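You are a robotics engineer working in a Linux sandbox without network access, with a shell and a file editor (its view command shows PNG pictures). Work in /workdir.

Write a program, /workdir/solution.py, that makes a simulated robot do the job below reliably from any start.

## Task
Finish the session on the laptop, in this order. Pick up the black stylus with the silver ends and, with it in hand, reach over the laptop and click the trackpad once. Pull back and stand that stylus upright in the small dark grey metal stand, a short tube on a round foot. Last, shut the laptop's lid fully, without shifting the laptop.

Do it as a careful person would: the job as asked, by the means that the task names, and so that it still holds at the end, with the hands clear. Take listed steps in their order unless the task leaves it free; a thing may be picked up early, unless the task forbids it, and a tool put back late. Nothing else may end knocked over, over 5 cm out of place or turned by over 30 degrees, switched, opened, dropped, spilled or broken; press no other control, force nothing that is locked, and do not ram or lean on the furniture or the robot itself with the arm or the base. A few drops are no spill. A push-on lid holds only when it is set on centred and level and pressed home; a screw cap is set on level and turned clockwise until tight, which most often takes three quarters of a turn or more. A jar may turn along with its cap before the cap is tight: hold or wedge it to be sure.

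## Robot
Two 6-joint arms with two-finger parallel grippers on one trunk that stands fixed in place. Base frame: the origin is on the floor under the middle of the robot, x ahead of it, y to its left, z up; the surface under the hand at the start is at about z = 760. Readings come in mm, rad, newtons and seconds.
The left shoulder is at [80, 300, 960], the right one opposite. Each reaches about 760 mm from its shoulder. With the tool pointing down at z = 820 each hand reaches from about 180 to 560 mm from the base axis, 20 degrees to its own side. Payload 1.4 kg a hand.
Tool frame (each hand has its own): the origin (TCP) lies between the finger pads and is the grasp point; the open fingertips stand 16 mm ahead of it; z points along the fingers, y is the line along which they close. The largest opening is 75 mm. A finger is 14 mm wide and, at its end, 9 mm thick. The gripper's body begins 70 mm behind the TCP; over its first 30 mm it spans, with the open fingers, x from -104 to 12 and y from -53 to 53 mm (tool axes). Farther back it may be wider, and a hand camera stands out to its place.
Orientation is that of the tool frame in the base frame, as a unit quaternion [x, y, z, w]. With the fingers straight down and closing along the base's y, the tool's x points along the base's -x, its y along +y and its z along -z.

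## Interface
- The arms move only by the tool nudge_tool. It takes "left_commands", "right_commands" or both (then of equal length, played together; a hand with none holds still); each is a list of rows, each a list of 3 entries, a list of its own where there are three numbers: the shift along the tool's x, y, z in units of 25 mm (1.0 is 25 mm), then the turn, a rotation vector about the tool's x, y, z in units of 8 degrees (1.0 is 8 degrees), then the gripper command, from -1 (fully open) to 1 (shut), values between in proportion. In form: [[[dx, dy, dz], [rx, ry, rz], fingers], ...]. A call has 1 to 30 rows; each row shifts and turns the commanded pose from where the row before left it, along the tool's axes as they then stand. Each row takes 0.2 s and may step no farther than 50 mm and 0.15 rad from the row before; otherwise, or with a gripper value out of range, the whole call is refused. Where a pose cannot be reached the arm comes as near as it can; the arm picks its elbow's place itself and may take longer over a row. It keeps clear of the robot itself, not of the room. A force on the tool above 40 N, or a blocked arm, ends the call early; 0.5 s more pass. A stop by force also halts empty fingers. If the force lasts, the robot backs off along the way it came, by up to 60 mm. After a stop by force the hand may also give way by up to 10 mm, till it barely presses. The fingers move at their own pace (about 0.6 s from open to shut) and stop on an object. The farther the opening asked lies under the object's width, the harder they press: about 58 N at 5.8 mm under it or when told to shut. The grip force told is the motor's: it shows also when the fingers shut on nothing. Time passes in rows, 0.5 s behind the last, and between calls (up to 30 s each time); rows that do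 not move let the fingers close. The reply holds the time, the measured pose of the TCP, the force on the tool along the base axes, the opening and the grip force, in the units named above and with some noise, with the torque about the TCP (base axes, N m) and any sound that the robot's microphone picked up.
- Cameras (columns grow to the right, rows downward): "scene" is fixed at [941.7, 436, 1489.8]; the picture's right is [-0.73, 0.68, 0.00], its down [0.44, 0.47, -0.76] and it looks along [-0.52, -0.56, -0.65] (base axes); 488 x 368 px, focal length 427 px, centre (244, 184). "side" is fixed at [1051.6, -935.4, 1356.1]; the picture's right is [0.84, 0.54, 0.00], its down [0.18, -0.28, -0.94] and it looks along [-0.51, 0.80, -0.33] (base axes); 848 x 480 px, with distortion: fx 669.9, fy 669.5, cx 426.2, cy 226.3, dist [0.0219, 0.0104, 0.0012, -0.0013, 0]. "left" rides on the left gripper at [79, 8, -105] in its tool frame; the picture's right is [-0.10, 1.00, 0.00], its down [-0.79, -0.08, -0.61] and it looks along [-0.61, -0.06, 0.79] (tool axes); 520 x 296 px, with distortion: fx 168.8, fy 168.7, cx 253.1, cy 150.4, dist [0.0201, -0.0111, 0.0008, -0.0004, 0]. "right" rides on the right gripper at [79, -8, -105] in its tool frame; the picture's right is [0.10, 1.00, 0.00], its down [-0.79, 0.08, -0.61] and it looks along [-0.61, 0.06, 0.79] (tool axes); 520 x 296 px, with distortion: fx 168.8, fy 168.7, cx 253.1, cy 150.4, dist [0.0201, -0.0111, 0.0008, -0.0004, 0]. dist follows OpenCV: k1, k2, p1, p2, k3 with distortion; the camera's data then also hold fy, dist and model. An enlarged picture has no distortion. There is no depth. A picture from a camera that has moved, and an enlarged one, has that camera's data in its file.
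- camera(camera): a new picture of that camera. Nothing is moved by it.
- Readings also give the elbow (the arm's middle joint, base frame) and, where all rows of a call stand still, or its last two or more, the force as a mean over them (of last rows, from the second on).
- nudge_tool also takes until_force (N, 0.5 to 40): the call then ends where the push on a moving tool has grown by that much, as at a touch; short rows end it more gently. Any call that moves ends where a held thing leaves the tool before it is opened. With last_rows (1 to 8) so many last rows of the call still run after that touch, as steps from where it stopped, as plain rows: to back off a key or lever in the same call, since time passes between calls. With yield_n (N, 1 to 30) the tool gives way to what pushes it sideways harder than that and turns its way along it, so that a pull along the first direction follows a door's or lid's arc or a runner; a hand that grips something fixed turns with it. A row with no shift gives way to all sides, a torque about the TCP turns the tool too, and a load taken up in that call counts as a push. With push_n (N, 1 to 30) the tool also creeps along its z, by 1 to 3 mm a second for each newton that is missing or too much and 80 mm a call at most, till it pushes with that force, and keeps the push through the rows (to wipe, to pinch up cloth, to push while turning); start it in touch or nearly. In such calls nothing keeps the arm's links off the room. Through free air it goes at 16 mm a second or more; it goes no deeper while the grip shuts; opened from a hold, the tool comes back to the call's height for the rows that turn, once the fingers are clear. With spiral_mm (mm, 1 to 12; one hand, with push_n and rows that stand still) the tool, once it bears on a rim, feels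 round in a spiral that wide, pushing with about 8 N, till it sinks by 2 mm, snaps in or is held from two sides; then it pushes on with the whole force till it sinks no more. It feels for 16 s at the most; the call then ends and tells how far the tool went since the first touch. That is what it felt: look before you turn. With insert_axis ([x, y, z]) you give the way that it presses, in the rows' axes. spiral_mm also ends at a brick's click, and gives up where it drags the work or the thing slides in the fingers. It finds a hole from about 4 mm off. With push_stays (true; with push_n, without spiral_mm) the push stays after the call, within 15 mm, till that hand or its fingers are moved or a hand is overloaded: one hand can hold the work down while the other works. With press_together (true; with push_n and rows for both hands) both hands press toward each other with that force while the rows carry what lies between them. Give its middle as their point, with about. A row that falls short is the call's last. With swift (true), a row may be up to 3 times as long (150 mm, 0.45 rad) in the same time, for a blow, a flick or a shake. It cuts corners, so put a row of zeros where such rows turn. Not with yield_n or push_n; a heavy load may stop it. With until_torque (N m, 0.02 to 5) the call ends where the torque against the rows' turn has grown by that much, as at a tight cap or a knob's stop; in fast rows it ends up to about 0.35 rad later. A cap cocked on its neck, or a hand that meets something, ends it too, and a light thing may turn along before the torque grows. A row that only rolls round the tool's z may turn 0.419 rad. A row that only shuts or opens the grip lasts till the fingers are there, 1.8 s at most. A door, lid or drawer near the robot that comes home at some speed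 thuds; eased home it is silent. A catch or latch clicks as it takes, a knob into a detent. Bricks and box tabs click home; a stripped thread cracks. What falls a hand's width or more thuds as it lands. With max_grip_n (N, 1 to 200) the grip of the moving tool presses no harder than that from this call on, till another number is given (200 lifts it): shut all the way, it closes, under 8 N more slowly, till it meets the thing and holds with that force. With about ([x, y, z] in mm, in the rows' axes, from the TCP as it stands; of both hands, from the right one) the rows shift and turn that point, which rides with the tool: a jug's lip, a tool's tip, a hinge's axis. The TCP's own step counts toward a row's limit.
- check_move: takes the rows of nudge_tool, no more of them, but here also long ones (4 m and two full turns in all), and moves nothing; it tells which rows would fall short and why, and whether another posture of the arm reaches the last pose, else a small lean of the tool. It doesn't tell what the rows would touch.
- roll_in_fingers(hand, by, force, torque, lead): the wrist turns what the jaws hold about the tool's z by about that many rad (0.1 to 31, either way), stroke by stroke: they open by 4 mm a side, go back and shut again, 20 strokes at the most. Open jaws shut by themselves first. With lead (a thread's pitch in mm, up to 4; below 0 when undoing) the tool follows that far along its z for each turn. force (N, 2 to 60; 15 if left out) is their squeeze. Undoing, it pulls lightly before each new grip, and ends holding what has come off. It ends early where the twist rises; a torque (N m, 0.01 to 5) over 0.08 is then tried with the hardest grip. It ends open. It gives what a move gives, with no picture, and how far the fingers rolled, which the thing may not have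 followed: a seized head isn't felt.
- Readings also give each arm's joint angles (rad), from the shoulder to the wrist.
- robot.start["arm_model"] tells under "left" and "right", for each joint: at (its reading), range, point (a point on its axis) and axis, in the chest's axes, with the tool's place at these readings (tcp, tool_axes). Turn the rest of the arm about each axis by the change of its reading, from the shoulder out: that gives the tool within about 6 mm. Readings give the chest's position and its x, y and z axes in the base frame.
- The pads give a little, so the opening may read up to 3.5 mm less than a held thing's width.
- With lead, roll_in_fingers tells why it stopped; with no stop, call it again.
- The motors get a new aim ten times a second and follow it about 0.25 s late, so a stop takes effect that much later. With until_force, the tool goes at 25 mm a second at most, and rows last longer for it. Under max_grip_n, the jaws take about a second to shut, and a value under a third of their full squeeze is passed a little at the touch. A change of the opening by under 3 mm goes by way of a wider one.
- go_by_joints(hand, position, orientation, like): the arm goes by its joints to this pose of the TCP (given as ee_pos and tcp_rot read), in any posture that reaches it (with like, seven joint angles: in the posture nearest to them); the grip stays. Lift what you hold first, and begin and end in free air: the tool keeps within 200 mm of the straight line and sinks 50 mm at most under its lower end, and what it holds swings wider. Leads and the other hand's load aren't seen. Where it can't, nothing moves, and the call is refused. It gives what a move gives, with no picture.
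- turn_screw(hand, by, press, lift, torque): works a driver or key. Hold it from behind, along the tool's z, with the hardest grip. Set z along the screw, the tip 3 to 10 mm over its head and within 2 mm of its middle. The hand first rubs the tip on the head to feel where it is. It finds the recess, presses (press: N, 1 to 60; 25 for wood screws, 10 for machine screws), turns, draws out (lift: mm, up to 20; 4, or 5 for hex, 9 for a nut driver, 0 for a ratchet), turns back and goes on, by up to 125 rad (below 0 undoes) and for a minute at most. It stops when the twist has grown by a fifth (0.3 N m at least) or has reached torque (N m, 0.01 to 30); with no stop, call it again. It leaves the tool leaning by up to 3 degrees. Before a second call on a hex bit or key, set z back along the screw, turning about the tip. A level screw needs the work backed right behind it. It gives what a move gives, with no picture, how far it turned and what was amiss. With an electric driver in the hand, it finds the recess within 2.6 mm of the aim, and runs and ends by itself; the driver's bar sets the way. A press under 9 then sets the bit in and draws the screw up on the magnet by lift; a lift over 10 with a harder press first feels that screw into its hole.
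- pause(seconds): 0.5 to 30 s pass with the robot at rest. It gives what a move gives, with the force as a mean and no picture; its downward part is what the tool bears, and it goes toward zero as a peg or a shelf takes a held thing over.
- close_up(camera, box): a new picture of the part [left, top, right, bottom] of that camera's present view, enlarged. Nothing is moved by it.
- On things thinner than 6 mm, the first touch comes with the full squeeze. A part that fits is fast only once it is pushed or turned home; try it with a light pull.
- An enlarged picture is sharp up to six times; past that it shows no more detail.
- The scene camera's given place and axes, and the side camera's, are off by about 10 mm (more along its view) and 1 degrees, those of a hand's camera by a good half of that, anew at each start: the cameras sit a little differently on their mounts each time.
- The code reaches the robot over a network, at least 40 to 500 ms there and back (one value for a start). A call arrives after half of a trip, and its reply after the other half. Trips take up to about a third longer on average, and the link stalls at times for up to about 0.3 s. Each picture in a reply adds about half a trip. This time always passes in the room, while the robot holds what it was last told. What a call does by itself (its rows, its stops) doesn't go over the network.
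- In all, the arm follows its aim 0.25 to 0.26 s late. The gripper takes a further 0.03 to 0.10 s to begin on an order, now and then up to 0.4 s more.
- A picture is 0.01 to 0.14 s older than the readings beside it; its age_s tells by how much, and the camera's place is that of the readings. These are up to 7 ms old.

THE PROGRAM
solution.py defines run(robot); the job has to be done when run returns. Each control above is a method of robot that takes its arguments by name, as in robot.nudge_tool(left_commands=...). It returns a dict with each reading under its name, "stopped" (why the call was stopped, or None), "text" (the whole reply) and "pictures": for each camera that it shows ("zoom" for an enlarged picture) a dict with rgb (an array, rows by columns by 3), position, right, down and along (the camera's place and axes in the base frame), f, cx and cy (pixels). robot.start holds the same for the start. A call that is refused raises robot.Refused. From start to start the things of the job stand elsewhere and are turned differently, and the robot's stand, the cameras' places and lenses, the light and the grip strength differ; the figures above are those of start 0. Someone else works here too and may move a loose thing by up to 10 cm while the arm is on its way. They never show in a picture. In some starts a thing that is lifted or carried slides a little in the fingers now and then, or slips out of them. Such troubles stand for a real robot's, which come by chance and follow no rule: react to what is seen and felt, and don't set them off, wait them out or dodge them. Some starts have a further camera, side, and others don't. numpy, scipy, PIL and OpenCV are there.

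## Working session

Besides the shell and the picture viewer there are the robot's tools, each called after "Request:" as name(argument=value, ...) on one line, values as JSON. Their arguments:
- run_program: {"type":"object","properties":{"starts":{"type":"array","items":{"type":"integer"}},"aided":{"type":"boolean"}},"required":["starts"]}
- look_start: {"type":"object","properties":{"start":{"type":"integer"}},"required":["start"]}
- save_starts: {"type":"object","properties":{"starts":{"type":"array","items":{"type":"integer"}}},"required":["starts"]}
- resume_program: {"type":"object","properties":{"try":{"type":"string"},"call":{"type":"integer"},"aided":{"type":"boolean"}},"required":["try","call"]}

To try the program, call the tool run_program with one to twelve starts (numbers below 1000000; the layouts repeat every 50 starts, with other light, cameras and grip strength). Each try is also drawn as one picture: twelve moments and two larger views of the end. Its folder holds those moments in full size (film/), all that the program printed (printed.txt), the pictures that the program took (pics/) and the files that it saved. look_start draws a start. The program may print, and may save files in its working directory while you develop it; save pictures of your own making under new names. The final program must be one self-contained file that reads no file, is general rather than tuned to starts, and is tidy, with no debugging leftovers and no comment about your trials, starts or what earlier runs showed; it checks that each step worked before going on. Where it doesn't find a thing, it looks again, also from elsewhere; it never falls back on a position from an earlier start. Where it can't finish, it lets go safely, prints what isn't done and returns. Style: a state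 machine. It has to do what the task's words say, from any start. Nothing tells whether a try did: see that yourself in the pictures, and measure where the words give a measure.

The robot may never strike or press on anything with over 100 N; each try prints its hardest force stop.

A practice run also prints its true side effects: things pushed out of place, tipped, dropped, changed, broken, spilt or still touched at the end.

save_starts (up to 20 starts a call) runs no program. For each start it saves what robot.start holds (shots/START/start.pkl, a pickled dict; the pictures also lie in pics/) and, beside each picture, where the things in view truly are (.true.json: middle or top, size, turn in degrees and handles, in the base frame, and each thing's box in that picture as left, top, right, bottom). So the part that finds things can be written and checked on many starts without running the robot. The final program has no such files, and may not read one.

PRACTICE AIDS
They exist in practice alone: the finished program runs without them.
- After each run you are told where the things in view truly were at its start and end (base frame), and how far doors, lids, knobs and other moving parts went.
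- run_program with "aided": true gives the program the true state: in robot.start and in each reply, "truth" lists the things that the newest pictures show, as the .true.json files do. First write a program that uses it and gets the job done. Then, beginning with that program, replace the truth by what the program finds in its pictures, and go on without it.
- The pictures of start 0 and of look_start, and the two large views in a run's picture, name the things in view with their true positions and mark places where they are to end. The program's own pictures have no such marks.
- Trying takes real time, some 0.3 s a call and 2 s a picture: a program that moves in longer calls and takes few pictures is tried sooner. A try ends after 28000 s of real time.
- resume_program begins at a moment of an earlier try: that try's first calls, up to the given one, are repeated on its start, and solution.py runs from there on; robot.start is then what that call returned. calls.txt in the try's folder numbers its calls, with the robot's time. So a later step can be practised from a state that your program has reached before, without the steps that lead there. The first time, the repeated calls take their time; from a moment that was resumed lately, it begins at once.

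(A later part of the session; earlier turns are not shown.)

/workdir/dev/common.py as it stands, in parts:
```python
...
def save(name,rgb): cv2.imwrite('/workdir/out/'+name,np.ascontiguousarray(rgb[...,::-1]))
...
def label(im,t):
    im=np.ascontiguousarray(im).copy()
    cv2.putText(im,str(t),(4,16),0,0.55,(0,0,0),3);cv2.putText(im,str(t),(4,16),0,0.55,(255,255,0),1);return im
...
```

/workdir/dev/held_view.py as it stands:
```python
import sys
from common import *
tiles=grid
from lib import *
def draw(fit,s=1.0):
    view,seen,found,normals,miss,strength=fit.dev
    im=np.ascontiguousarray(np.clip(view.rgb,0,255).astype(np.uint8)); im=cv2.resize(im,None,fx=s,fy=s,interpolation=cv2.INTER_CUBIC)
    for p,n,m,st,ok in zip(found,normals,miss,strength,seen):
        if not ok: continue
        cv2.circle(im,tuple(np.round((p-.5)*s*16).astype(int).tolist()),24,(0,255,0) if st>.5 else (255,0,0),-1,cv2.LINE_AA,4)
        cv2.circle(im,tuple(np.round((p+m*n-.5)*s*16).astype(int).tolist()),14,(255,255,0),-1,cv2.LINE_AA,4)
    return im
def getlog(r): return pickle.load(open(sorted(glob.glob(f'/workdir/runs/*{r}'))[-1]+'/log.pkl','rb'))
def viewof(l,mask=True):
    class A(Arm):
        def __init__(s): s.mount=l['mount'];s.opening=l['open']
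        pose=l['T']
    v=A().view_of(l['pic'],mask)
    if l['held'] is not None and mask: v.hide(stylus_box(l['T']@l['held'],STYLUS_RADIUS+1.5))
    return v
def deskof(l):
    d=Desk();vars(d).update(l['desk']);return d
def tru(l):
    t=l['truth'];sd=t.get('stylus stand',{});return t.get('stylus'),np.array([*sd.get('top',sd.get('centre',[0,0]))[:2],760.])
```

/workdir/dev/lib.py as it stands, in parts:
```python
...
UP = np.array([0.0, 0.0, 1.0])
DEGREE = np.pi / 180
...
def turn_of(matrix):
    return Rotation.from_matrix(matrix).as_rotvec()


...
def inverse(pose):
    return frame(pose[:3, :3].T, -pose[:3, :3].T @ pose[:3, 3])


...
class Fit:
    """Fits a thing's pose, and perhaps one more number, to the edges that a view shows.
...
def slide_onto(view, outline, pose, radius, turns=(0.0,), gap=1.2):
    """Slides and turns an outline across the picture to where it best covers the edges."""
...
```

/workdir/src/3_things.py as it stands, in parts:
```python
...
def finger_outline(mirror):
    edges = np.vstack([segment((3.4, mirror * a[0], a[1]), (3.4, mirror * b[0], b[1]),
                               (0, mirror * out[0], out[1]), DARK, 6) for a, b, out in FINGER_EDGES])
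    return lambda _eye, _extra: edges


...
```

Request:
run_program(starts=[30,18,31,28,36,38], aided=true)

```text
start 30: the program ran to its end; ended at 139 s after 97 calls; force stops 0; side effects: none; picture: runs/013_start30/film.png
truly, at the start (base frame, mm): stylus middle [406.0, 157.0, 765.0], turned 121.0 degrees; trackpad middle [435.0, -100.0, 768.0], slid to -0.0 (shut 0.0, open 1.0); stylus stand top [541.0, 101.0, 768.0], turned 175.0 degrees; laptop lid middle [627.0, -100.0, 880.0], turned to 95.7 degrees (shut 0.0, open 105.0); right shift key middle [516.0, -217.0, 771.0], slid to -0.0 (shut 0.0, open 1.0); enter key middle [535.0, -221.0, 772.0], slid to -0.0 (shut 0.0, open 1.0); right ctrl key middle [497.0, -171.0, 771.0], slid to -0.0 (shut 0.0, open 1.0); slash key middle [516.0, -186.0, 771.0], slid to -0.0 (shut 0.0, open 1.0); memory card middle [562.0, -258.0, 769.0], turned 0.0 degrees; backslash key middle [554.0, -229.0, 772.0], slid to -0.0 (shut 0.0, open 1.0); quote key middle [535.0, -195.0, 772.0], slid to -0.0 (shut 0.0, open 1.0); menu key middle [497.0, -152.0, 771.0], slid to -0.0 (shut 0.0, open 1.0); full stop key middle [516.0, -167.0, 771.0], slid to -0.0 (shut 0.0, open 1.0); right bracket key middle [554.0, -210.0, 772.0], slid to -0.0 (shut 0.0, open 1.0); semicolon key middle [535.0, -176.0, 772.0], slid to -0.0 (shut 0.0, open 1.0); backspace key middle [574.0, -224.0, 773.0], slid to -0.0 (shut 0.0, open 1.0)
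truly, at the end (base frame, mm): stylus middle [406.0, 157.0, 765.0], turned 121.0 degrees; trackpad middle [435.0, -100.0, 768.0], slid to -0.0 (shut 0.0, open 1.0); stylus stand top [541.0, 101.0, 768.0], turned 175.0 degrees; laptop lid middle [627.0, -100.0, 880.0], turned to 95.7 degrees (shut 0.0, open 105.0); right shift key middle [516.0, -217.0, 771.0], slid to -0.0 (shut 0.0, open 1.0); right ctrl key middle [497.0, -171.0, 771.0], slid to -0.0 (shut 0.0, open 1.0); enter key middle [535.0, -221.0, 772.0], slid to -0.0 (shut 0.0, open 1.0); slash key middle [516.0, -186.0, 771.0], slid to -0.0 (shut 0.0, open 1.0); menu key middle [497.0, -152.0, 771.0], slid to -0.0 (shut 0.0, open 1.0); full stop key middle [516.0, -167.0, 771.0], slid to -0.0 (shut 0.0, open 1.0); semicolon key middle [535.0, -176.0, 772.0], slid to -0.0 (shut 0.0, open 1.0); right alt key middle [497.0, -133.0, 771.0], slid to -0.0 (shut 0.0, open 1.0); comma key middle [516.0, -148.0, 771.0], slid to -0.0 (shut 0.0, open 1.0); backspace key middle [574.0, -224.0, 773.0], slid to -0.0 (shut 0.0, open 1.0); letter l key middle [535.0, -157.0, 772.0], slid to -0.0 (shut 0.0, open 1.0); letter m key middle [516.0, -129.0, 771.0], slid to -0.0 (shut 0.0, open 1.0)
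truly, parts that move: trackpad slides from 0 (shut) to 1 (open) mm: -0 at the start, -0 to -0 on the way, -0 at the end; laptop lid turns from 0 (shut) to 105 (open) degrees: 95.7 at the start, 95.7 to 95.7 on the way, 95.7 at the end; right shift key slides from 0 (shut) to 1 (open) mm: -0 at the start, -0 to -0 on the way, -0 at the end; enter key slides from 0 (shut) to 1 (open) mm: -0 at the start, -0 to -0 on the way, -0 at the end; right ctrl key slides from 0 (shut) to 1 (open) mm: -0 at the start, -0 to -0 on the way, -0 at the end; slash key slides from 0 (shut) to 1 (open) mm: -0 at the start, -0 to -0 on the way, -0 at the end; backslash key slides from 0 (shut) to 1 (open) mm: -0 at the start, -0 to -0 on the way, -0 at the end; quote key slides from 0 (shut) to 1 (open) mm: -0 at the start, -0 to -0 on the way, -0 at the end
pick_up: the stylus is not where it was
pick_up: the stylus is not where it was
pick_up: the stylus is not where it was
pick_up: the stylus is not where it was
pick_up: the stylus is not where it was
pick_up: the stylus is not where it was
pick_up: the stylus is not where it was
pick_up: the stylus is not where it was
Not done: the trackpad is not clicked; the stylus is not in its stand; the lid is not shut

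start 18: the program ran to its end; ended at 228 s after 128 calls; force stops 0; side effects: none; picture: runs/013_start18/film.png
truly, at the start (base frame, mm): stylus middle [503.0, 160.0, 765.0], turned -161.0 degrees; trackpad middle [435.0, -150.0, 768.0], slid to -0.0 (shut 0.0, open 1.0); stylus stand top [677.0, 33.0, 768.0], turned -176.0 degrees; laptop lid middle [627.0, -150.0, 880.0], turned to 95.7 degrees (shut 0.0, open 105.0); right arrow key middle [492.0, -279.0, 771.0], slid to -0.0 (shut 0.0, open 1.0); down arrow key middle [492.0, -260.0, 771.0], slid to -0.0 (shut 0.0, open 1.0); up arrow key middle [501.0, -260.0, 771.0], slid to -0.0 (shut 0.0, open 1.0); left arrow key middle [492.0, -240.0, 771.0], slid to -0.0 (shut 0.0, open 1.0); right shift key middle [516.0, -267.0, 771.0], slid to -0.0 (shut 0.0, open 1.0); right ctrl key middle [497.0, -221.0, 771.0], slid to -0.0 (shut 0.0, open 1.0); slash key middle [516.0, -236.0, 771.0], slid to -0.0 (shut 0.0, open 1.0); enter key middle [535.0, -271.0, 772.0], slid to -0.0 (shut 0.0, open 1.0); menu key middle [497.0, -202.0, 771.0], slid to -0.0 (shut 0.0, open 1.0); full stop key middle [516.0, -217.0, 771.0], slid to -0.0 (shut 0.0, open 1.0); quote key middle [535.0, -245.0, 772.0], slid to -0.0 (shut 0.0, open 1.0); right alt key middle [497.0, -183.0, 771.0], slid to -0.0 (shut 0.0, open 1.0)
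truly, at the end (base frame, mm): stylus middle [667.0, 40.0, 829.0], turned 148.0 degrees; trackpad middle [435.0, -150.0, 768.0], slid to -0.0 (shut 0.0, open 1.0); stylus stand top [669.0, 37.0, 768.0], turned -175.0 degrees; laptop lid middle [498.0, -150.0, 774.0], turned to -0.0 degrees (shut 0.0, open 105.0); right shift key middle [516.0, -267.0, 771.0], slid to -0.0 (shut 0.0, open 1.0); right ctrl key middle [497.0, -221.0, 771.0], slid to -0.0 (shut 0.0, open 1.0); slash key middle [516.0, -236.0, 771.0], slid to -0.0 (shut 0.0, open 1.0); menu key middle [497.0, -202.0, 771.0], slid to -0.0 (shut 0.0, open 1.0); enter key middle [535.0, -271.0, 772.0], slid to -0.0 (shut 0.0, open 1.0); full stop key middle [516.0, -217.0, 771.0], slid to -0.0 (shut 0.0, open 1.0); quote key middle [535.0, -245.0, 772.0], slid to -0.0 (shut 0.0, open 1.0); right alt key middle [497.0, -183.0, 771.0], slid to -0.0 (shut 0.0, open 1.0); backslash key middle [554.0, -279.0, 772.0], slid to -0.0 (shut 0.0, open 1.0); comma key middle [516.0, -198.0, 771.0], slid to -0.0 (shut 0.0, open 1.0); semicolon key middle [535.0, -226.0, 772.0], slid to -0.0 (shut 0.0, open 1.0); right bracket key middle [554.0, -260.0, 772.0], slid to -0.0 (shut 0.0, open 1.0)
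truly, parts that move: trackpad slides from 0 (shut) to 1 (open) mm: -0 at the start, -0 to 0.6 on the way, -0 at the end; laptop lid turns from 0 (shut) to 105 (open) degrees: 95.7 at the start, -0 to 95.7 on the way, -0 at the end; right arrow key slides from 0 (shut) to 1 (open) mm: -0 at the start, -0 to -0 on the way, -0 at the end; down arrow key slides from 0 (shut) to 1 (open) mm: -0 at the start, -0 to -0 on the way, -0 at the end; up arrow key slides from 0 (shut) to 1 (open) mm: -0 at the start, -0 to -0 on the way, -0 at the end; left arrow key slides from 0 (shut) to 1 (open) mm: -0 at the start, -0 to -0 on the way, -0 at the end; right shift key slides from 0 (shut) to 1 (open) mm: -0 at the start, -0 to -0 on the way, -0 at the end; right ctrl key slides from 0 (shut) to 1 (open) mm: -0 at the start, -0 to -0 on the way, -0 at the end
Done.

start 31: the program ran to its end; ended at 254 s after 139 calls; force stops 1, the hardest at 40 N; side effects: none; picture: runs/013_start31/film.png
truly, at the start (base frame, mm): stylus middle [497.0, 331.0, 765.0], turned -5.0 degrees; trackpad middle [435.0, -50.0, 768.0], slid to -0.0 (shut 0.0, open 1.0); stylus stand top [665.0, 126.0, 768.0], turned 32.0 degrees; laptop lid middle [627.0, -50.0, 880.0], turned to 95.7 degrees (shut 0.0, open 105.0); right arrow key middle [492.0, -179.0, 771.0], slid to -0.0 (shut 0.0, open 1.0); down arrow key middle [492.0, -160.0, 771.0], slid to -0.0 (shut 0.0, open 1.0); up arrow key middle [501.0, -160.0, 771.0], slid to -0.0 (shut 0.0, open 1.0); right shift key middle [516.0, -167.0, 771.0], slid to -0.0 (shut 0.0, open 1.0); left arrow key middle [492.0, -140.0, 771.0], slid to -0.0 (shut 0.0, open 1.0); enter key middle [535.0, -171.0, 772.0], slid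 to -0.0 (shut 0.0, open 1.0); memory card middle [562.0, -208.0, 769.0], turned 0.0 degrees; slash key middle [516.0, -136.0, 771.0], slid to -0.0 (shut 0.0, open 1.0); right ctrl key middle [497.0, -121.0, 771.0], slid to -0.0 (shut 0.0, open 1.0); quote key middle [535.0, -145.0, 772.0], slid to -0.0 (shut 0.0, open 1.0); flash drive middle [589.0, -211.0, 769.0], turned 0.0 degrees; backspace key middle [574.0, -174.0, 773.0], slid to -0.0 (shut 0.0, open 1.0)
truly, at the end (base frame, mm): stylus middle [669.0, 129.0, 829.0], turned 34.0 degrees; trackpad middle [435.0, -50.0, 768.0], slid to -0.0 (shut 0.0, open 1.0); stylus stand top [665.0, 126.0, 768.0], turned 31.0 degrees; laptop lid middle [498.0, -50.0, 774.0], turned to -0.0 degrees (shut 0.0, open 105.0); memory card middle [561.0, -208.0, 769.0], turned 0.0 degrees; right ctrl key middle [497.0, -121.0, 771.0], slid to -0.0 (shut 0.0, open 1.0); menu key middle [497.0, -102.0, 771.0], slid to -0.0 (shut 0.0, open 1.0); full stop key middle [516.0, -117.0, 771.0], slid to -0.0 (shut 0.0, open 1.0); flash drive middle [588.0, -211.0, 769.0], turned 0.0 degrees; computer mouse middle [625.0, -410.0, 779.0], turned 6.0 degrees; comma key middle [516.0, -98.0, 771.0], slid to -0.0 (shut 0.0, open 1.0); right alt key middle [497.0, -83.0, 771.0], slid to -0.0 (shut 0.0, open 1.0); letter m key middle [516.0, -79.0, 771.0], slid to -0.0 (shut 0.0, open 1.0); left ctrl key middle [497.0, 74.0, 771.0], slid to -0.0 (shut 0.0, open 1.0); letter n key middle [516.0, -60.0, 771.0], slid to -0.0 (shut 0.0, open 1.0); letter j key middle [535.0, -69.0, 772.0], slid to -0.0 (shut 0.0, open 1.0)
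truly, parts that move: trackpad slides from 0 (shut) to 1 (open) mm: -0 at the start, -0 to 0.6 on the way, -0 at the end; laptop lid turns from 0 (shut) to 105 (open) degrees: 95.7 at the start, -0 to 95.7 on the way, -0 at the end; right arrow key slides from 0 (shut) to 1 (open) mm: -0 at the start, -0 to -0 on the way, -0 at the end; down arrow key slides from 0 (shut) to 1 (open) mm: -0 at the start, -0 to -0 on the way, -0 at the end; up arrow key slides from 0 (shut) to 1 (open) mm: -0 at the start, -0 to -0 on the way, -0 at the end; right shift key slides from 0 (shut) to 1 (open) mm: -0 at the start, -0 to -0 on the way, -0 at the end; left arrow key slides from 0 (shut) to 1 (open) mm: -0 at the start, -0 to -0 on the way, -0 at the end; enter key slides from 0 (shut) to 1 (open) mm: -0 at the start, -0 to -0 on the way, -0 at the end
shut_lid: stopped in row 13 (right hand): the force on the tool passed its limit at 40 N (the readings are from after the stop); the commanded pose is now the measured one
Done.

start 28: the program ran to its end; ended at 208 s after 131 calls; force stops 0; side effects: none; picture: runs/013_start28/film.png
truly, at the start (base frame, mm): stylus middle [611.0, 215.0, 765.0], turned -43.0 degrees; trackpad middle [485.0, -100.0, 768.0], slid to -0.0 (shut 0.0, open 1.0); stylus stand top [753.0, 196.0, 768.0], turned -84.0 degrees; laptop lid middle [677.0, -100.0, 880.0], turned to 95.7 degrees (shut 0.0, open 105.0); right arrow key middle [542.0, -229.0, 771.0], slid to -0.0 (shut 0.0, open 1.0); down arrow key middle [542.0, -210.0, 771.0], slid to -0.0 (shut 0.0, open 1.0); up arrow key middle [551.0, -210.0, 771.0], slid to -0.0 (shut 0.0, open 1.0); left arrow key middle [542.0, -190.0, 771.0], slid to -0.0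 (shut 0.0, open 1.0); right shift key middle [566.0, -217.0, 771.0], slid to -0.0 (shut 0.0, open 1.0); right ctrl key middle [547.0, -171.0, 771.0], slid to -0.0 (shut 0.0, open 1.0); enter key middle [585.0, -221.0, 772.0], slid to -0.0 (shut 0.0, open 1.0); slash key middle [566.0, -186.0, 771.0], slid to -0.0 (shut 0.0, open 1.0); menu key middle [547.0, -152.0, 771.0], slid to -0.0 (shut 0.0, open 1.0); quote key middle [585.0, -195.0, 772.0], slid to -0.0 (shut 0.0, open 1.0); full stop key middle [566.0, -167.0, 771.0], slid to -0.0 (shut 0.0, open 1.0); backslash key middle [604.0, -229.0, 772.0], slid to -0.0 (shut 0.0, open 1.0)
truly, at the end (base frame, mm): stylus middle [755.0, 193.0, 829.0], turned -123.0 degrees; trackpad middle [485.0, -100.0, 768.0], slid to -0.0 (shut 0.0, open 1.0); stylus stand top [754.0, 193.0, 768.0], turned -85.0 degrees; laptop lid middle [548.0, -100.0, 774.0], turned to -0.0 degrees (shut 0.0, open 105.0); right shift key middle [566.0, -217.0, 771.0], slid to -0.0 (shut 0.0, open 1.0); right ctrl key middle [547.0, -171.0, 771.0], slid to -0.0 (shut 0.0, open 1.0); enter key middle [585.0, -221.0, 772.0], slid to -0.0 (shut 0.0, open 1.0); slash key middle [566.0, -186.0, 771.0], slid to -0.0 (shut 0.0, open 1.0); menu key middle [547.0, -152.0, 771.0], slid to -0.0 (shut 0.0, open 1.0); full stop key middle [566.0, -167.0, 771.0], slid to -0.0 (shut 0.0, open 1.0); quote key middle [585.0, -195.0, 772.0], slid to -0.0 (shut 0.0, open 1.0); memory card middle [611.0, -258.0, 769.0], turned 0.0 degrees; right alt key middle [547.0, -133.0, 771.0], slid to -0.0 (shut 0.0, open 1.0); semicolon key middle [585.0, -176.0, 772.0], slid to -0.0 (shut 0.0, open 1.0); comma key middle [566.0, -148.0, 771.0], slid to -0.0 (shut 0.0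, open 1.0); letter l key middle [585.0, -157.0, 772.0], slid to -0.0 (shut 0.0, open 1.0)
truly, parts that move: trackpad slides from 0 (shut) to 1 (open) mm: -0 at the start, -0 to 0.6 on the way, -0 at the end; laptop lid turns from 0 (shut) to 105 (open) degrees: 95.7 at the start, -0 to 95.7 on the way, -0 at the end; right arrow key slides from 0 (shut) to 1 (open) mm: -0 at the start, -0 to -0 on the way, -0 at the end; down arrow key slides from 0 (shut) to 1 (open) mm: -0 at the start, -0 to -0 on the way, -0 at the end; up arrow key slides from 0 (shut) to 1 (open) mm: -0 at the start, -0 to -0 on the way, -0 at the end; left arrow key slides from 0 (shut) to 1 (open) mm: -0 at the start, -0 to -0 on the way, -0 at the end; right shift key slides from 0 (shut) to 1 (open) mm: -0 at the start, -0 to -0 on the way, -0 at the end; right ctrl key slides from 0 (shut) to 1 (open) mm: -0 at the start, -0 to -0 on the way, -0 at the end
stow: the stylus does not go in
Done.

start 36: the program ran to its end; ended at 170 s after 89 calls; force stops 0; side effects: none; picture: runs/013_start36/film.png
truly, at the start (base frame, mm): stylus middle [444.0, 156.0, 765.0], turned 105.0 degrees; trackpad middle [485.0, -100.0, 768.0], slid to -0.0 (shut 0.0, open 1.0); stylus stand top [742.0, 204.0, 768.0], turned 102.0 degrees; laptop lid middle [677.0, -100.0, 880.0], turned to 95.7 degrees (shut 0.0, open 105.0); right arrow key middle [542.0, -229.0, 771.0], slid to -0.0 (shut 0.0, open 1.0); down arrow key middle [542.0, -210.0, 771.0], slid to -0.0 (shut 0.0, open 1.0); up arrow key middle [551.0, -210.0, 771.0], slid to -0.0 (shut 0.0, open 1.0); left arrow key middle [542.0, -190.0, 771.0], slid to -0.0 (shut 0.0, open 1.0); right shift key middle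 [566.0, -217.0, 771.0], slid to -0.0 (shut 0.0, open 1.0); right ctrl key middle [547.0, -171.0, 771.0], slid to -0.0 (shut 0.0, open 1.0); enter key middle [585.0, -221.0, 772.0], slid to -0.0 (shut 0.0, open 1.0); slash key middle [566.0, -186.0, 771.0], slid to -0.0 (shut 0.0, open 1.0); menu key middle [547.0, -152.0, 771.0], slid to -0.0 (shut 0.0, open 1.0); full stop key middle [566.0, -167.0, 771.0], slid to -0.0 (shut 0.0, open 1.0); backslash key middle [604.0, -229.0, 772.0], slid to -0.0 (shut 0.0, open 1.0); memory card middle [612.0, -258.0, 769.0], turned 0.0 degrees
truly, at the end (base frame, mm): stylus middle [745.0, 207.0, 829.0], turned 29.0 degrees; trackpad middle [485.0, -100.0, 768.0], slid to -0.0 (shut 0.0, open 1.0); stylus stand top [742.0, 204.0, 768.0], turned 102.0 degrees; laptop lid middle [548.0, -100.0, 774.0], turned to -0.0 degrees (shut 0.0, open 105.0); right shift key middle [566.0, -217.0, 771.0], slid to -0.0 (shut 0.0, open 1.0); right ctrl key middle [547.0, -171.0, 771.0], slid to -0.0 (shut 0.0, open 1.0); slash key middle [566.0, -186.0, 771.0], slid to -0.0 (shut 0.0, open 1.0); menu key middle [547.0, -152.0, 771.0], slid to -0.0 (shut 0.0, open 1.0); full stop key middle [566.0, -167.0, 771.0], slid to -0.0 (shut 0.0, open 1.0); memory card middle [611.0, -258.0, 769.0], turned 0.0 degrees; right alt key middle [547.0, -133.0, 771.0], slid to -0.0 (shut 0.0, open 1.0); comma key middle [566.0, -148.0, 771.0], slid to -0.0 (shut 0.0, open 1.0); letter m key middle [566.0, -129.0, 771.0], slid to -0.0 (shut 0.0, open 1.0); flash drive middle [638.0, -261.0, 769.0], turned 0.0 degrees; letter k key middle [585.0, -138.0, 772.0], slid to -0.0 (shut 0.0, open 1.0); letter n key middle [566.0, -110.0, 771.0], slid to -0.0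 (shut 0.0, open 1.0)
truly, parts that move: trackpad slides from 0 (shut) to 1 (open) mm: -0 at the start, -0 to 0.6 on the way, -0 at the end; laptop lid turns from 0 (shut) to 105 (open) degrees: 95.7 at the start, -0 to 95.7 on the way, -0 at the end; right arrow key slides from 0 (shut) to 1 (open) mm: -0 at the start, -0 to -0 on the way, -0 at the end; down arrow key slides from 0 (shut) to 1 (open) mm: -0 at the start, -0 to -0 on the way, -0 at the end; up arrow key slides from 0 (shut) to 1 (open) mm: -0 at the start, -0 to -0 on the way, -0 at the end; left arrow key slides from 0 (shut) to 1 (open) mm: -0 at the start, -0 to -0 on the way, -0 at the end; right shift key slides from 0 (shut) to 1 (open) mm: -0 at the start, -0 to -0 on the way, -0 at the end; right ctrl key slides from 0 (shut) to 1 (open) mm: -0 at the start, -0 to -0 on the way, -0 at the end
Done.

start 38: the program ran to its end; ended at 204 s after 114 calls; force stops 0; side effects: none; picture: runs/013_start38/film.png
truly, at the start (base frame, mm): stylus middle [380.0, 103.0, 765.0], turned -178.0 degrees; trackpad middle [435.0, -100.0, 768.0], slid to -0.0 (shut 0.0, open 1.0); stylus stand top [650.0, 178.0, 768.0], turned 107.0 degrees; laptop lid middle [627.0, -100.0, 880.0], turned to 95.7 degrees (shut 0.0, open 105.0); right shift key middle [516.0, -217.0, 771.0], slid to -0.0 (shut 0.0, open 1.0); enter key middle [535.0, -221.0, 772.0], slid to -0.0 (shut 0.0, open 1.0); right ctrl key middle [497.0, -171.0, 771.0], slid to -0.0 (shut 0.0, open 1.0); slash key middle [516.0, -186.0, 771.0], slid to -0.0 (shut 0.0, open 1.0); memory card middle [562.0, -258.0, 769.0], turned 0.0 degrees; backslash key middle [554.0, -229.0, 772.0], slid to -0.0 (shut 0.0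, open 1.0); quote key middle [535.0, -195.0, 772.0], slid to -0.0 (shut 0.0, open 1.0); menu key middle [497.0, -152.0, 771.0], slid to -0.0 (shut 0.0, open 1.0); full stop key middle [516.0, -167.0, 771.0], slid to -0.0 (shut 0.0, open 1.0); right bracket key middle [554.0, -210.0, 772.0], slid to -0.0 (shut 0.0, open 1.0); semicolon key middle [535.0, -176.0, 772.0], slid to -0.0 (shut 0.0, open 1.0); backspace key middle [574.0, -224.0, 773.0], slid to -0.0 (shut 0.0, open 1.0)
truly, at the end (base frame, mm): stylus middle [650.0, 177.0, 829.0], turned -115.0 degrees; trackpad middle [435.0, -100.0, 768.0], slid to -0.0 (shut 0.0, open 1.0); stylus stand top [650.0, 178.0, 768.0], turned 107.0 degrees; laptop lid middle [498.0, -100.0, 774.0], turned to -0.0 degrees (shut 0.0, open 105.0); memory card middle [561.0, -258.0, 769.0], turned 0.0 degrees; flash drive middle [588.0, -261.0, 769.0], turned 0.0 degrees; laptop middle [500.0, -100.0, 767.0], turned -90.0 degrees; space bar middle [497.0, -76.0, 771.0], slid to -0.0 (shut 0.0, open 1.0); computer mouse middle [625.0, -460.0, 779.0], turned 6.0 degrees; function seven key middle [589.0, -110.0, 773.0], slid to -0.0 (shut 0.0, open 1.0); letter x key middle [516.0, -33.0, 771.0], slid to -0.0 (shut 0.0, open 1.0); function six key middle [589.0, -90.0, 773.0], slid to -0.0 (shut 0.0, open 1.0); left alt key middle [497.0, -19.0, 771.0], slid to -0.0 (shut 0.0, open 1.0); number five key middle [574.0, -67.0, 773.0], slid to -0.0 (shut 0.0, open 1.0)
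truly, parts that move: trackpad slides from 0 (shut) to 1 (open) mm: -0 at the start, -0 to 0.6 on the way, -0 at the end; laptop lid turns from 0 (shut) to 105 (open) degrees: 95.7 at the start, -0 to 95.7 on the way, -0 at the end; right shift key slides from 0 (shut) to 1 (open) mm: -0 at the start, -0 to -0 on the way, -0 at the end; enter key slides from 0 (shut) to 1 (open) mm: -0 at the start, -0 to -0 on the way, -0 at the end; right ctrl key slides from 0 (shut) to 1 (open) mm: -0 at the start, -0 to -0 on the way, -0 at the end; slash key slides from 0 (shut) to 1 (open) mm: -0 at the start, -0 to -0 on the way, -0 at the end; backslash key slides from 0 (shut) to 1 (open) mm: -0 at the start, -0 to -0 on the way, -0 at the end; quote key slides from 0 (shut) to 1 (open) mm: -0 at the start, -0 to -0 on the way, -0 at the end
Done.
```

```bash
cd /workdir; grep -E "ways|stylus|==" runs/013_start30/trace.txt | sed -n 3,16p | cut -c1-120; echo; grep -A28 "== shut_lid" runs/013_start31/trace.txt | grep -v moved | head -24 | cut -c1-170; for s in 18 28; do echo; grep -E "cross|miss|lag|held" runs/013_start$s/trace.txt | cut -c1-130 | sed 's/ axis.* stand/ stand/; s/ F \[.*//'; done; cd dev;  python3 depth_cal.py '013*' | head -3
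```

```text
11 p5 == search t=13
15 p8 ways 0.76 0.51 1.00
15 p8 stylus [406.3 150.2 759.7] err [0.3 -6.8 -5.3] yaw -0.60 tilt 0.58 0.76
18 p10 == pick_up t=20
21 p11 ways 0.65 0.44 1.00
21 p11 stylus [405.0 146.8 760.7] err [-1.0 -10.2 -4.3] yaw -1.08 tilt -0.07 0.65
24 p12 ways 0.57 0.26 1.00
24 p12 stylus None None
24 p12 == recover t=30
25 p12 == search t=33
28 p14 ways 0.77 0.53 1.00
28 p14 stylus [405.9 149.5 761.4] err [-0.1 -7.5 -3.6] yaw -0.56 tilt 0.77 0.77
28 p14 == pick_up t=35
31 p15 ways 0.66 0.43 1.00

119 p37 == shut_lid t=203
122 p37    TEXT stopped in row 13 (right hand): the force on the tool passed its limit at 40 N (the readings are from after the stop); the commanded pose is now the measu
122 p37 == recover t=212
122 p37 == shut_lid t=212
125 p37 settle [-5.5 -1.2 -21.9] [0.3 17.1 0.8 14.0 0.6 1.1]
126 p37 settle [-1.3 0.1 2.0] [-0.5 -8.5 12.2 -6.4 4.2 -2.8]
126 p37 lid at [637.8 -115.0 981.8] F [12.7 5.0 2.5] true 95.30 [610.0, -50.0, 769.0]
127 p37 lid 66.55 [16.7 0.8 20.2] at [540.9 -117.9 978.4] F [-6.3 -3.9 -3.9] true 71.20 [610.0, -50.0, 769.0]
128 p37 lid [-8.9 -5.7 -7.1] at [473.9 -124.7 923.2] F [-2.2 -1.8 -1.3] true 45.80 [610.0, -50.0, 769.0]
129 p37 lid [-3.2 0.8 0.3] at [448.2 -118.4 893.4] F [3.8 0.3 1.9] true 33.60 [610.0, -50.0, 769.0]
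130 p37 lid [-1.4 0.4 2.3] at [430.1 -118.9 852.1] F [3.5 0.6 -0.3] true 19.20 [610.0, -50.0, 769.0]
131 p37 lid [0.5 0.4 5.2] at [425.4 -118.9 820.6] F [0.0 0.3 1.4] true 9.10 [610.0, -50.0, 769.0]
132 p37    TEXT None heard: click
132 p37 lid 0 [-0.9 1.1 -0.7] at [423.6 -118.2 791.7] F [0.4 -0.6 7.4] true -0.00 [610.0, -50.0, 769.0]
134 p37 == check_lid t=246
137 p38 laptop err [-17.9 4.7 3.8] rot [0.0 0.0 0.6] 0.91 0.93 0.44 [-0.7 3.0 3.8]

72 p18 held tip [60.8 2.4 32.6] lean 17.15 err [-0.7 10.4 -3.8] open 7.50 0.91 1.00 -0.08
74 p19 held tip [61.0 2.1 31.6] lean 16.07 err [3.0 4.3 -1.6] open 7.50 0.84 1.00 -0.06
83 p21 held tip [62.2 2.3 28.1] lean 12.79 err [1.3 9.4 -4.6] open 7.40 0.91 1.00 -0.03
88 p23 held tip [62.3 2.4 28.0] lean 12.65 err [0.9 7.3 -5.2] open 7.40 0.91 1.00 -0.03
89 p24 miss [1.8 3.5 10.9] true [-12.6 14.1 21.3] stand [677.0 33.0 810.0]
91 p25 held tip [62.2 2.4 28.0] lean 12.65 err [0.2 7.1 -4.9] open 7.40 0.91 1.00 -0.03
92 p26 miss [0.6 0.6 0.7] true [-13.7 10.9 10.3] stand [677.0 33.0 810.0]
93 p27 cross scene depth err 0.24 cos -0.98 0.75 0.10
94 p28 cross side depth err 1.40 cos -0.93 0.82 0.05
95 p28 lag [1.1 -0.7 3.9] true [-14.6 10.5 -1.5] stand [677.0 33.0 810.0]
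96 p28 lag [0.8 -1.1 1.8] true [-12.6 9.5 -11.5] stand [674.0 34.0 810.0]
97 p28 lag [-2.5 0.3 -2.4] true [-8.6 6.0 -39.7] stand [669.0 37.0 810.0]

59 p17 held tip [57.1 -0.3 39.2] lean 23.79 err [11.3 -2.4 0.9] open 7.70 0.86 1.00 0.16
61 p18 held tip [56.6 -0.3 39.9] lean 24.59 err [9.6 -7.2 6.9] open 7.30 0.60 1.00 0.17
70 p20 held tip [56.6 0.5 40.0] lean 24.70 err [14.3 -5.1 4.1] open 7.20 1.00 1.00 0.15
74 p22 held tip [56.6 0.5 40.0] lean 24.67 err [14.9 -7.5 5.3] open 7.20 1.00 1.00 0.15
75 p23 miss [0.4 5.1 10.8] true [0.0 6.0 21.0] stand [753.0 196.0 810.0]
78 p24 held tip [56.6 0.5 40.0] lean 24.63 err [14.6 -8.4 5.4] open 8.00 1.00 1.00 0.15
79 p25 miss [0.8 0.1 0.1] true [0.0 2.0 10.0] stand [753.0 196.0 810.0]
80 p26 cross scene depth err 1.17 cos 0.90 0.71 0.85
81 p27 cross side depth err 0.64 cos -1.00 0.86 1.00
82 p27 lag [-0.4 -0.9 -0.2] true [0.0 0.0 -6.0] stand [753.0 196.0 810.0]
83 p27 lag [0.0 -1.3 0.2] true [0.0 0.0 -14.0] stand [753.0 196.0 810.0]
84 p27 lag [8.9 -3.4 20.0] true [-4.2 1.2 -15.9] stand [760.0 194.0 810.0]
87 p28 held tip [56.6 0.5 40.0] lean 24.63 err [14.7 -4.4 4.6] open 8.00 1.00 1.00 0.15
92 p30 held tip [56.6 0.4 40.0] lean 24.69 err [13.9 -7.9 5.7] open 8.00 1.00 1.00 0.16
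93 p31 miss [0.9 4.5 10.9] true [-1.0 6.7 21.0] stand [755.0 193.0 810.0]
95 p32 held tip [56.6 0.4 40.0] lean 24.65 err [14.6 -8.3 6.2] open 8.00 1.00 1.00 0.16
96 p33 miss [-0.3 -0.3 -0.3] true [-1.0 2.0 9.0] stand [755.0 193.0 810.0]
97 p34 cross scene depth err 1.24 cos 0.90 0.73 0.85
98 p35 cross side depth err 0.64 cos -1.00 0.87 1.00
99 p35 lag [0.5 -1.0 -0.7] true [0.0 1.0 -7.0] stand [755.0 193.0 810.0]
100 p35 lag [0.5 -1.3 1.3] true [0.0 1.0 -12.0] stand [755.0 193.0 810.0]
101 p35 lag [0.4 -1.5 1.2] true [1.0 1.0 -36.0] stand [754.0 193.0 810.0]
['3_start28', '3_start28', '3_start31', '3_start36', '3_start38']
true [39.1 39.  37.6 41.1 36.1]
as run [0.9 0.9 0.5 0.4 1.6]
```

```bash
cd /workdir/dev; cat > /tmp/a.py <<'E'
import sys;sys.path.insert(0,'/workdir/dev')
from held_view import *
L=getlog('013_start30');l=L[12];view=viewof(l);guess=l['desk']['stylus'];middle=UP*61
pose = slide_onto(view, lying_outline, guess, 10, np.arange(-6, 7, 3) * DEGREE, 1.8)
fit = Fit(view, lying_outline, pose, [10, 10, 10, 0.1, 0.06, 1e-4], (6, 4, 3, 2, 1.2, 0.8), pivot=middle)
print(fit.dev[5].round(1),fit.dev[4].round(1))
ims=[cv2.resize(draw(fit,1.6),(440*3//2,375),interpolation=cv2.INTER_AREA)[:,130:570]]
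L=getlog('013_start18')
for i in (17,18,25,27,28,29): ims.append(label(cv2.resize(L[i]['pic']['rgb'],(440,int(440*L[i]['pic']['rgb'].shape[0]/L[i]['pic']['rgb'].shape[1])),interpolation=cv2.INTER_AREA),f"{i} {L[i]['state']} {L[i]['cam']}"))
save('a.png',tiles(ims,4))
E
python3 /tmp/a.py; grep -E "down|== |ways|stylus" ../runs/013_start18/trace.txt | sed -n 8,40p | cut -c1-110
```

```text
[0.  0.  0.4 0.6 0.3 0.4 0.  0.6 0.9 1.  0.7 1.  1.  1.  1.  1.  1.  1.
 1.  0.3 0.2 0.  0.3 0.1 0.2 0.4 0.3 0.  0.2 0.3 0.1 0.  0.3 0.9 1.  1.
 1.  0.4 0.9 1.  0.8 0.2 0.6 0.8 0.9 0.5 1.  1.  1.  1.  1.  1.  1.  0.7
 0.3 0.5 1.  0.5 0.3 1.  1.  1.  1.  1.  1. ] [ 2.  -2.  -1.4 -1.3 -1.4 -2.  -2.   0.7  0.6  0.6  0.4  0.3  0.2  0.1
  0.1 -0.   0.   0.1  0.3 -0.  -1.  -1.5 -1.5 -1.5 -0.5 -0.7 -2.  -2.
 -1.5 -1.5 -2.   0.4 -0.2 -0.1 -0.1  0.   0.1 -0.3 -0.1 -0.   0.2 -1.
 -0.2 -0.1 -0.1 -0.  -1.3 -0.2 -0.1  0.1  0.1  0.   0.1 -0.3  0.8  1.4
  0.   0.7 -0.2 -0.4  0.2  0.5  0.3 -0.1 -0.4]
18 p10 ways 0.39 0.24 0.65
18 p10 stylus None None
22 p13 ways 0.64 0.43 1.00
22 p13 stylus [499.6 176.4 765.1] err [-3.4 16.4 0.1] yaw 0.94 tilt 1.06 0.64
22 p13 == pick_up t=22
25 p14 ways 0.86 0.59 1.00
25 p14 stylus [499.1 173.2 765.2] err [-3.9 13.2 0.2] yaw 1.09 tilt 0.95 0.86
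28 p15 ways 0.84 0.56 1.00
28 p15 stylus [499.3 172.2 765.3] err [-3.7 12.2 0.3] yaw 1.17 tilt 0.63 0.84
31 p15 down 3 [-0.3 -1.6 3.6] F [0.1 0.1 2.2] z 782.84
32 p15 down 0 [-0.6 -1.6 -0.1] F [-0.2 0.9 0.7] z 779.16
33 p15 down -3 [-0.8 -1.7 -3.5] F [-2.0 1.0 1.4] z 775.76
34 p15 down -6 [-1.2 -1.9 -6.4] F [-1.1 1.6 1.7] z 772.87
35 p15 down -9 [-0.1 -2.1 -8.8] F [-0.5 0.8 1.7] z 770.47
36 p15 down -12 [-0.4 -2.2 -9.2] F [-2.8 0.8 3.1] z 770.08
37 p15 down -15 [-0.3 -2.2 -9.3] F [2.1 0.9 4.3] z 769.98
38 p15 down -18 [-0.3 -2.2 -9.4] F [0.8 0.1 5.1] z 769.88
40 p15 == lay_down t=55
44 p15 down 3 [0.8 -0.2 4.3] F [0.0 0.5 1.6] z 783.08
45 p15 down 0 [1.7 -0.5 1.7] F [0.2 0.6 0.9] z 780.47
46 p15 down -3 [2.1 -0.7 -1.2] F [0.2 1.6 1.6] z 777.57
47 p15 down -6 [1.4 -0.6 -5.3] F [-1.3 0.6 1.7] z 773.49
48 p15 down -9 [1.8 -0.6 -7.6] F [0.0 1.1 1.3] z 771.20
49 p15 down -12 [1.2 -0.8 -8.8] F [-0.1 0.4 2.5] z 769.90
50 p15 down -15 [1.3 -0.9 -9.1] F [-1.5 1.0 4.5] z 769.60
51 p15 down -18 [1.3 -0.9 -9.2] F [-1.5 1.5 5.2] z 769.50
53 p15 == pick_up t=76
56 p16 ways 0.94 0.68 1.00
56 p16 stylus [518.3 169.6 769.9] err [0.3 7.6 5.9] yaw 0.68 tilt -0.35 0.94
59 p17 ways 0.98 0.43 0.91
59 p17 stylus [518.5 170.9 768.2] err [0.5 8.9 4.2] yaw 0.72 tilt -1.42 0.98
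62 p17 down 3 [-0.5 -0.1 2.7] F [2.8 -1.2 1.8] z 783.75
63 p17 down 0 [-0.2 -0.4 0.5] F [0.1 1.2 2.4] z 781.56
```

View /workdir/out/a.png

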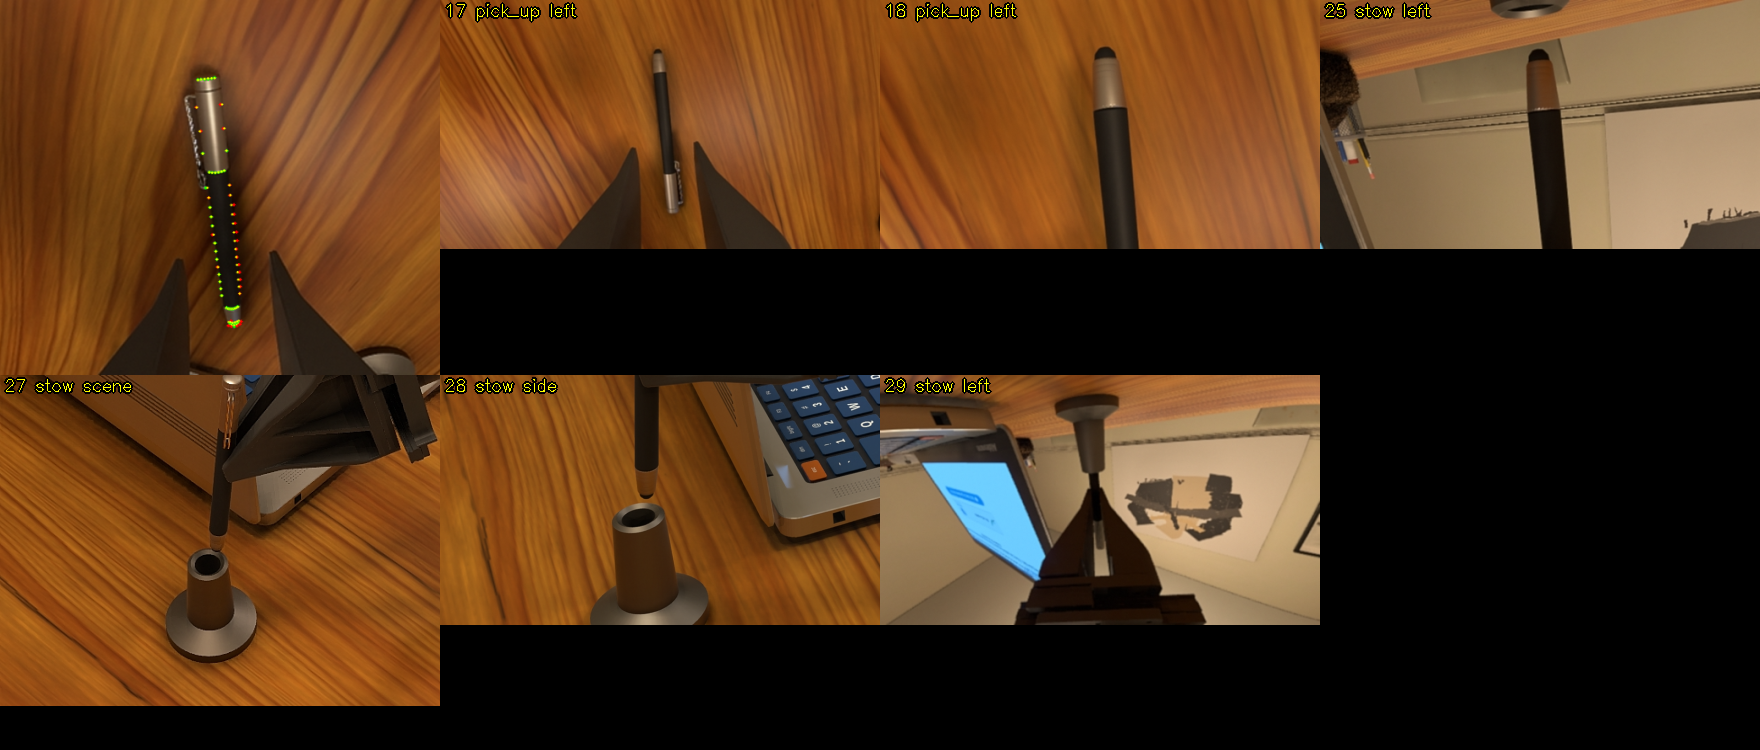

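```bash
cd /workdir; for d in runs/01[23]_*; do echo "$d $(grep mount $d/trace.txt | cut -d' ' -f4- | tr '\n' '|') down: $(grep -E ' down ' $d/trace.txt | tail -1 | cut -d' ' -f4-7) $(grep ' held' $d/trace.txt | tail -1 | cut -d' ' -f5-9,14-)"; done; cd dev; cat > mount_view.py <<'E'
import sys
from held_view import *
np.set_printoptions(precision=1,suppress=True,linewidth=200)
ims=[]
for r in sys.argv[1:]:
    L=getlog(r);l=[x for x in L if x['state']=='prepare' and x['cam']=='left'][0]
    view=viewof(l,False);o=finger_outline(1)
    fit=Fit(view,o,slide_onto(view,o,l['T'],16,gap=2.0),[7,7,7,.01,.01,.01],(5,4,3,2,1,.7))
    print(r,'given',l['mount'][:3,3],'fit',(inverse(fit.pose)@view.pose)[:3,3],fit.support,'open',l['open'],'rot',turn_of((inverse(l['T'])@fit.pose)[:3,:3])/DEGREE)
    ims.append(label(draw(fit,1.2),r))
save('a.png',tiles(ims,3))
E
python3 mount_view.py 013_start18 013_start28 013_start36
```

```text
runs/012_start16 0.77 1.00 [67.5 -11.0 -101.6]|0.98 1.00 [77.3 5.4 -105.4]| down: -6 [0.5 -0.0 2.0] [57.4 1.4 41.1] lean 25.24 open 7.90 1.00 1.00 0.09
runs/012_start27 0.88 1.00 [67.8 -9.2 -100.9]|0.92 1.00 [74.5 6.9 -105.6]| down: -6 [-1.2 0.7 1.9] [58.1 1.4 41.0] lean 24.95 open 8.10 1.00 1.00 0.11
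runs/012_start3 0.67 1.00 [79.2 -12.0 -106.8]|0.92 1.00 [82.7 5.0 -111.6]| down: -6 [-0.2 -0.6 2.6] [61.2 -0.2 39.4] lean 22.56 open 7.70 1.00 1.00 0.19
runs/012_start30 0.92 1.00 [84.4 -5.4 -105.2]|1.00 1.00 [83.8 6.4 -103.4]| down:  
runs/013_start18 0.75 1.00 [71.2 -7.1 -102.0]|0.38 1.00 [80.2 8.8 -105.9]|0.37 1.00 [80.2 8.8 -105.9]| down: -18 [-0.1 -0.8 -8.2] [62.2 2.4 28.0] lean 12.65 open 7.40 0.91 1.00 -0.03
runs/013_start28 0.57 1.00 [74.3 -1.2 -101.2]|0.94 1.00 [82.6 6.9 -112.9]| down: -6 [-0.0 -0.4 3.4] [56.6 0.4 40.0] lean 24.65 open 8.00 1.00 1.00 0.16
runs/013_start30 0.92 1.00 [84.4 -5.5 -105.2]|1.00 1.00 [83.8 6.4 -103.4]| down:  
runs/013_start31 0.78 1.00 [70.8 -9.5 -104.5]|1.00 1.00 [81.7 5.9 -99.0]| down: -9 [-1.1 -0.3 0.5] [60.6 1.0 38.1] lean 21.65 open 8.40 0.98 1.00 0.28
runs/013_start36 1.00 1.00 [82.4 -5.3 -106.3]|0.67 1.00 [77.6 1.7 -101.1]| down: -6 [-0.7 -1.4 1.7] [56.2 2.2 41.4] lean 26.00 open 8.10 1.00 1.00 0.21
runs/013_start38 0.99 1.00 [80.0 -5.6 -106.7]|0.69 1.00 [82.5 10.1 -105.5]| down: -6 [-1.1 -0.7 1.9] [58.9 0.2 37.7] lean 21.99 open 7.80 1.00 1.00 0.17
013_start18 given [  80.2    8.8 -105.9] fit [  79.8    4.1 -105.6] 0.3778739770253499 open 75.0 rot [-0.2  0.  -0. ]
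013_start28 given [  78.9    6.2 -106.4] fit [  82.6    6.9 -112.9] 0.9375 open 74.9 rot [ 0.4  0.2 -0.1]
013_start36 given [  80.     6.6 -106.2] fit [  77.6    1.7 -101.1] 0.6684836546579996 open 75.1 rot [-0.2  0.1  0. ]
```

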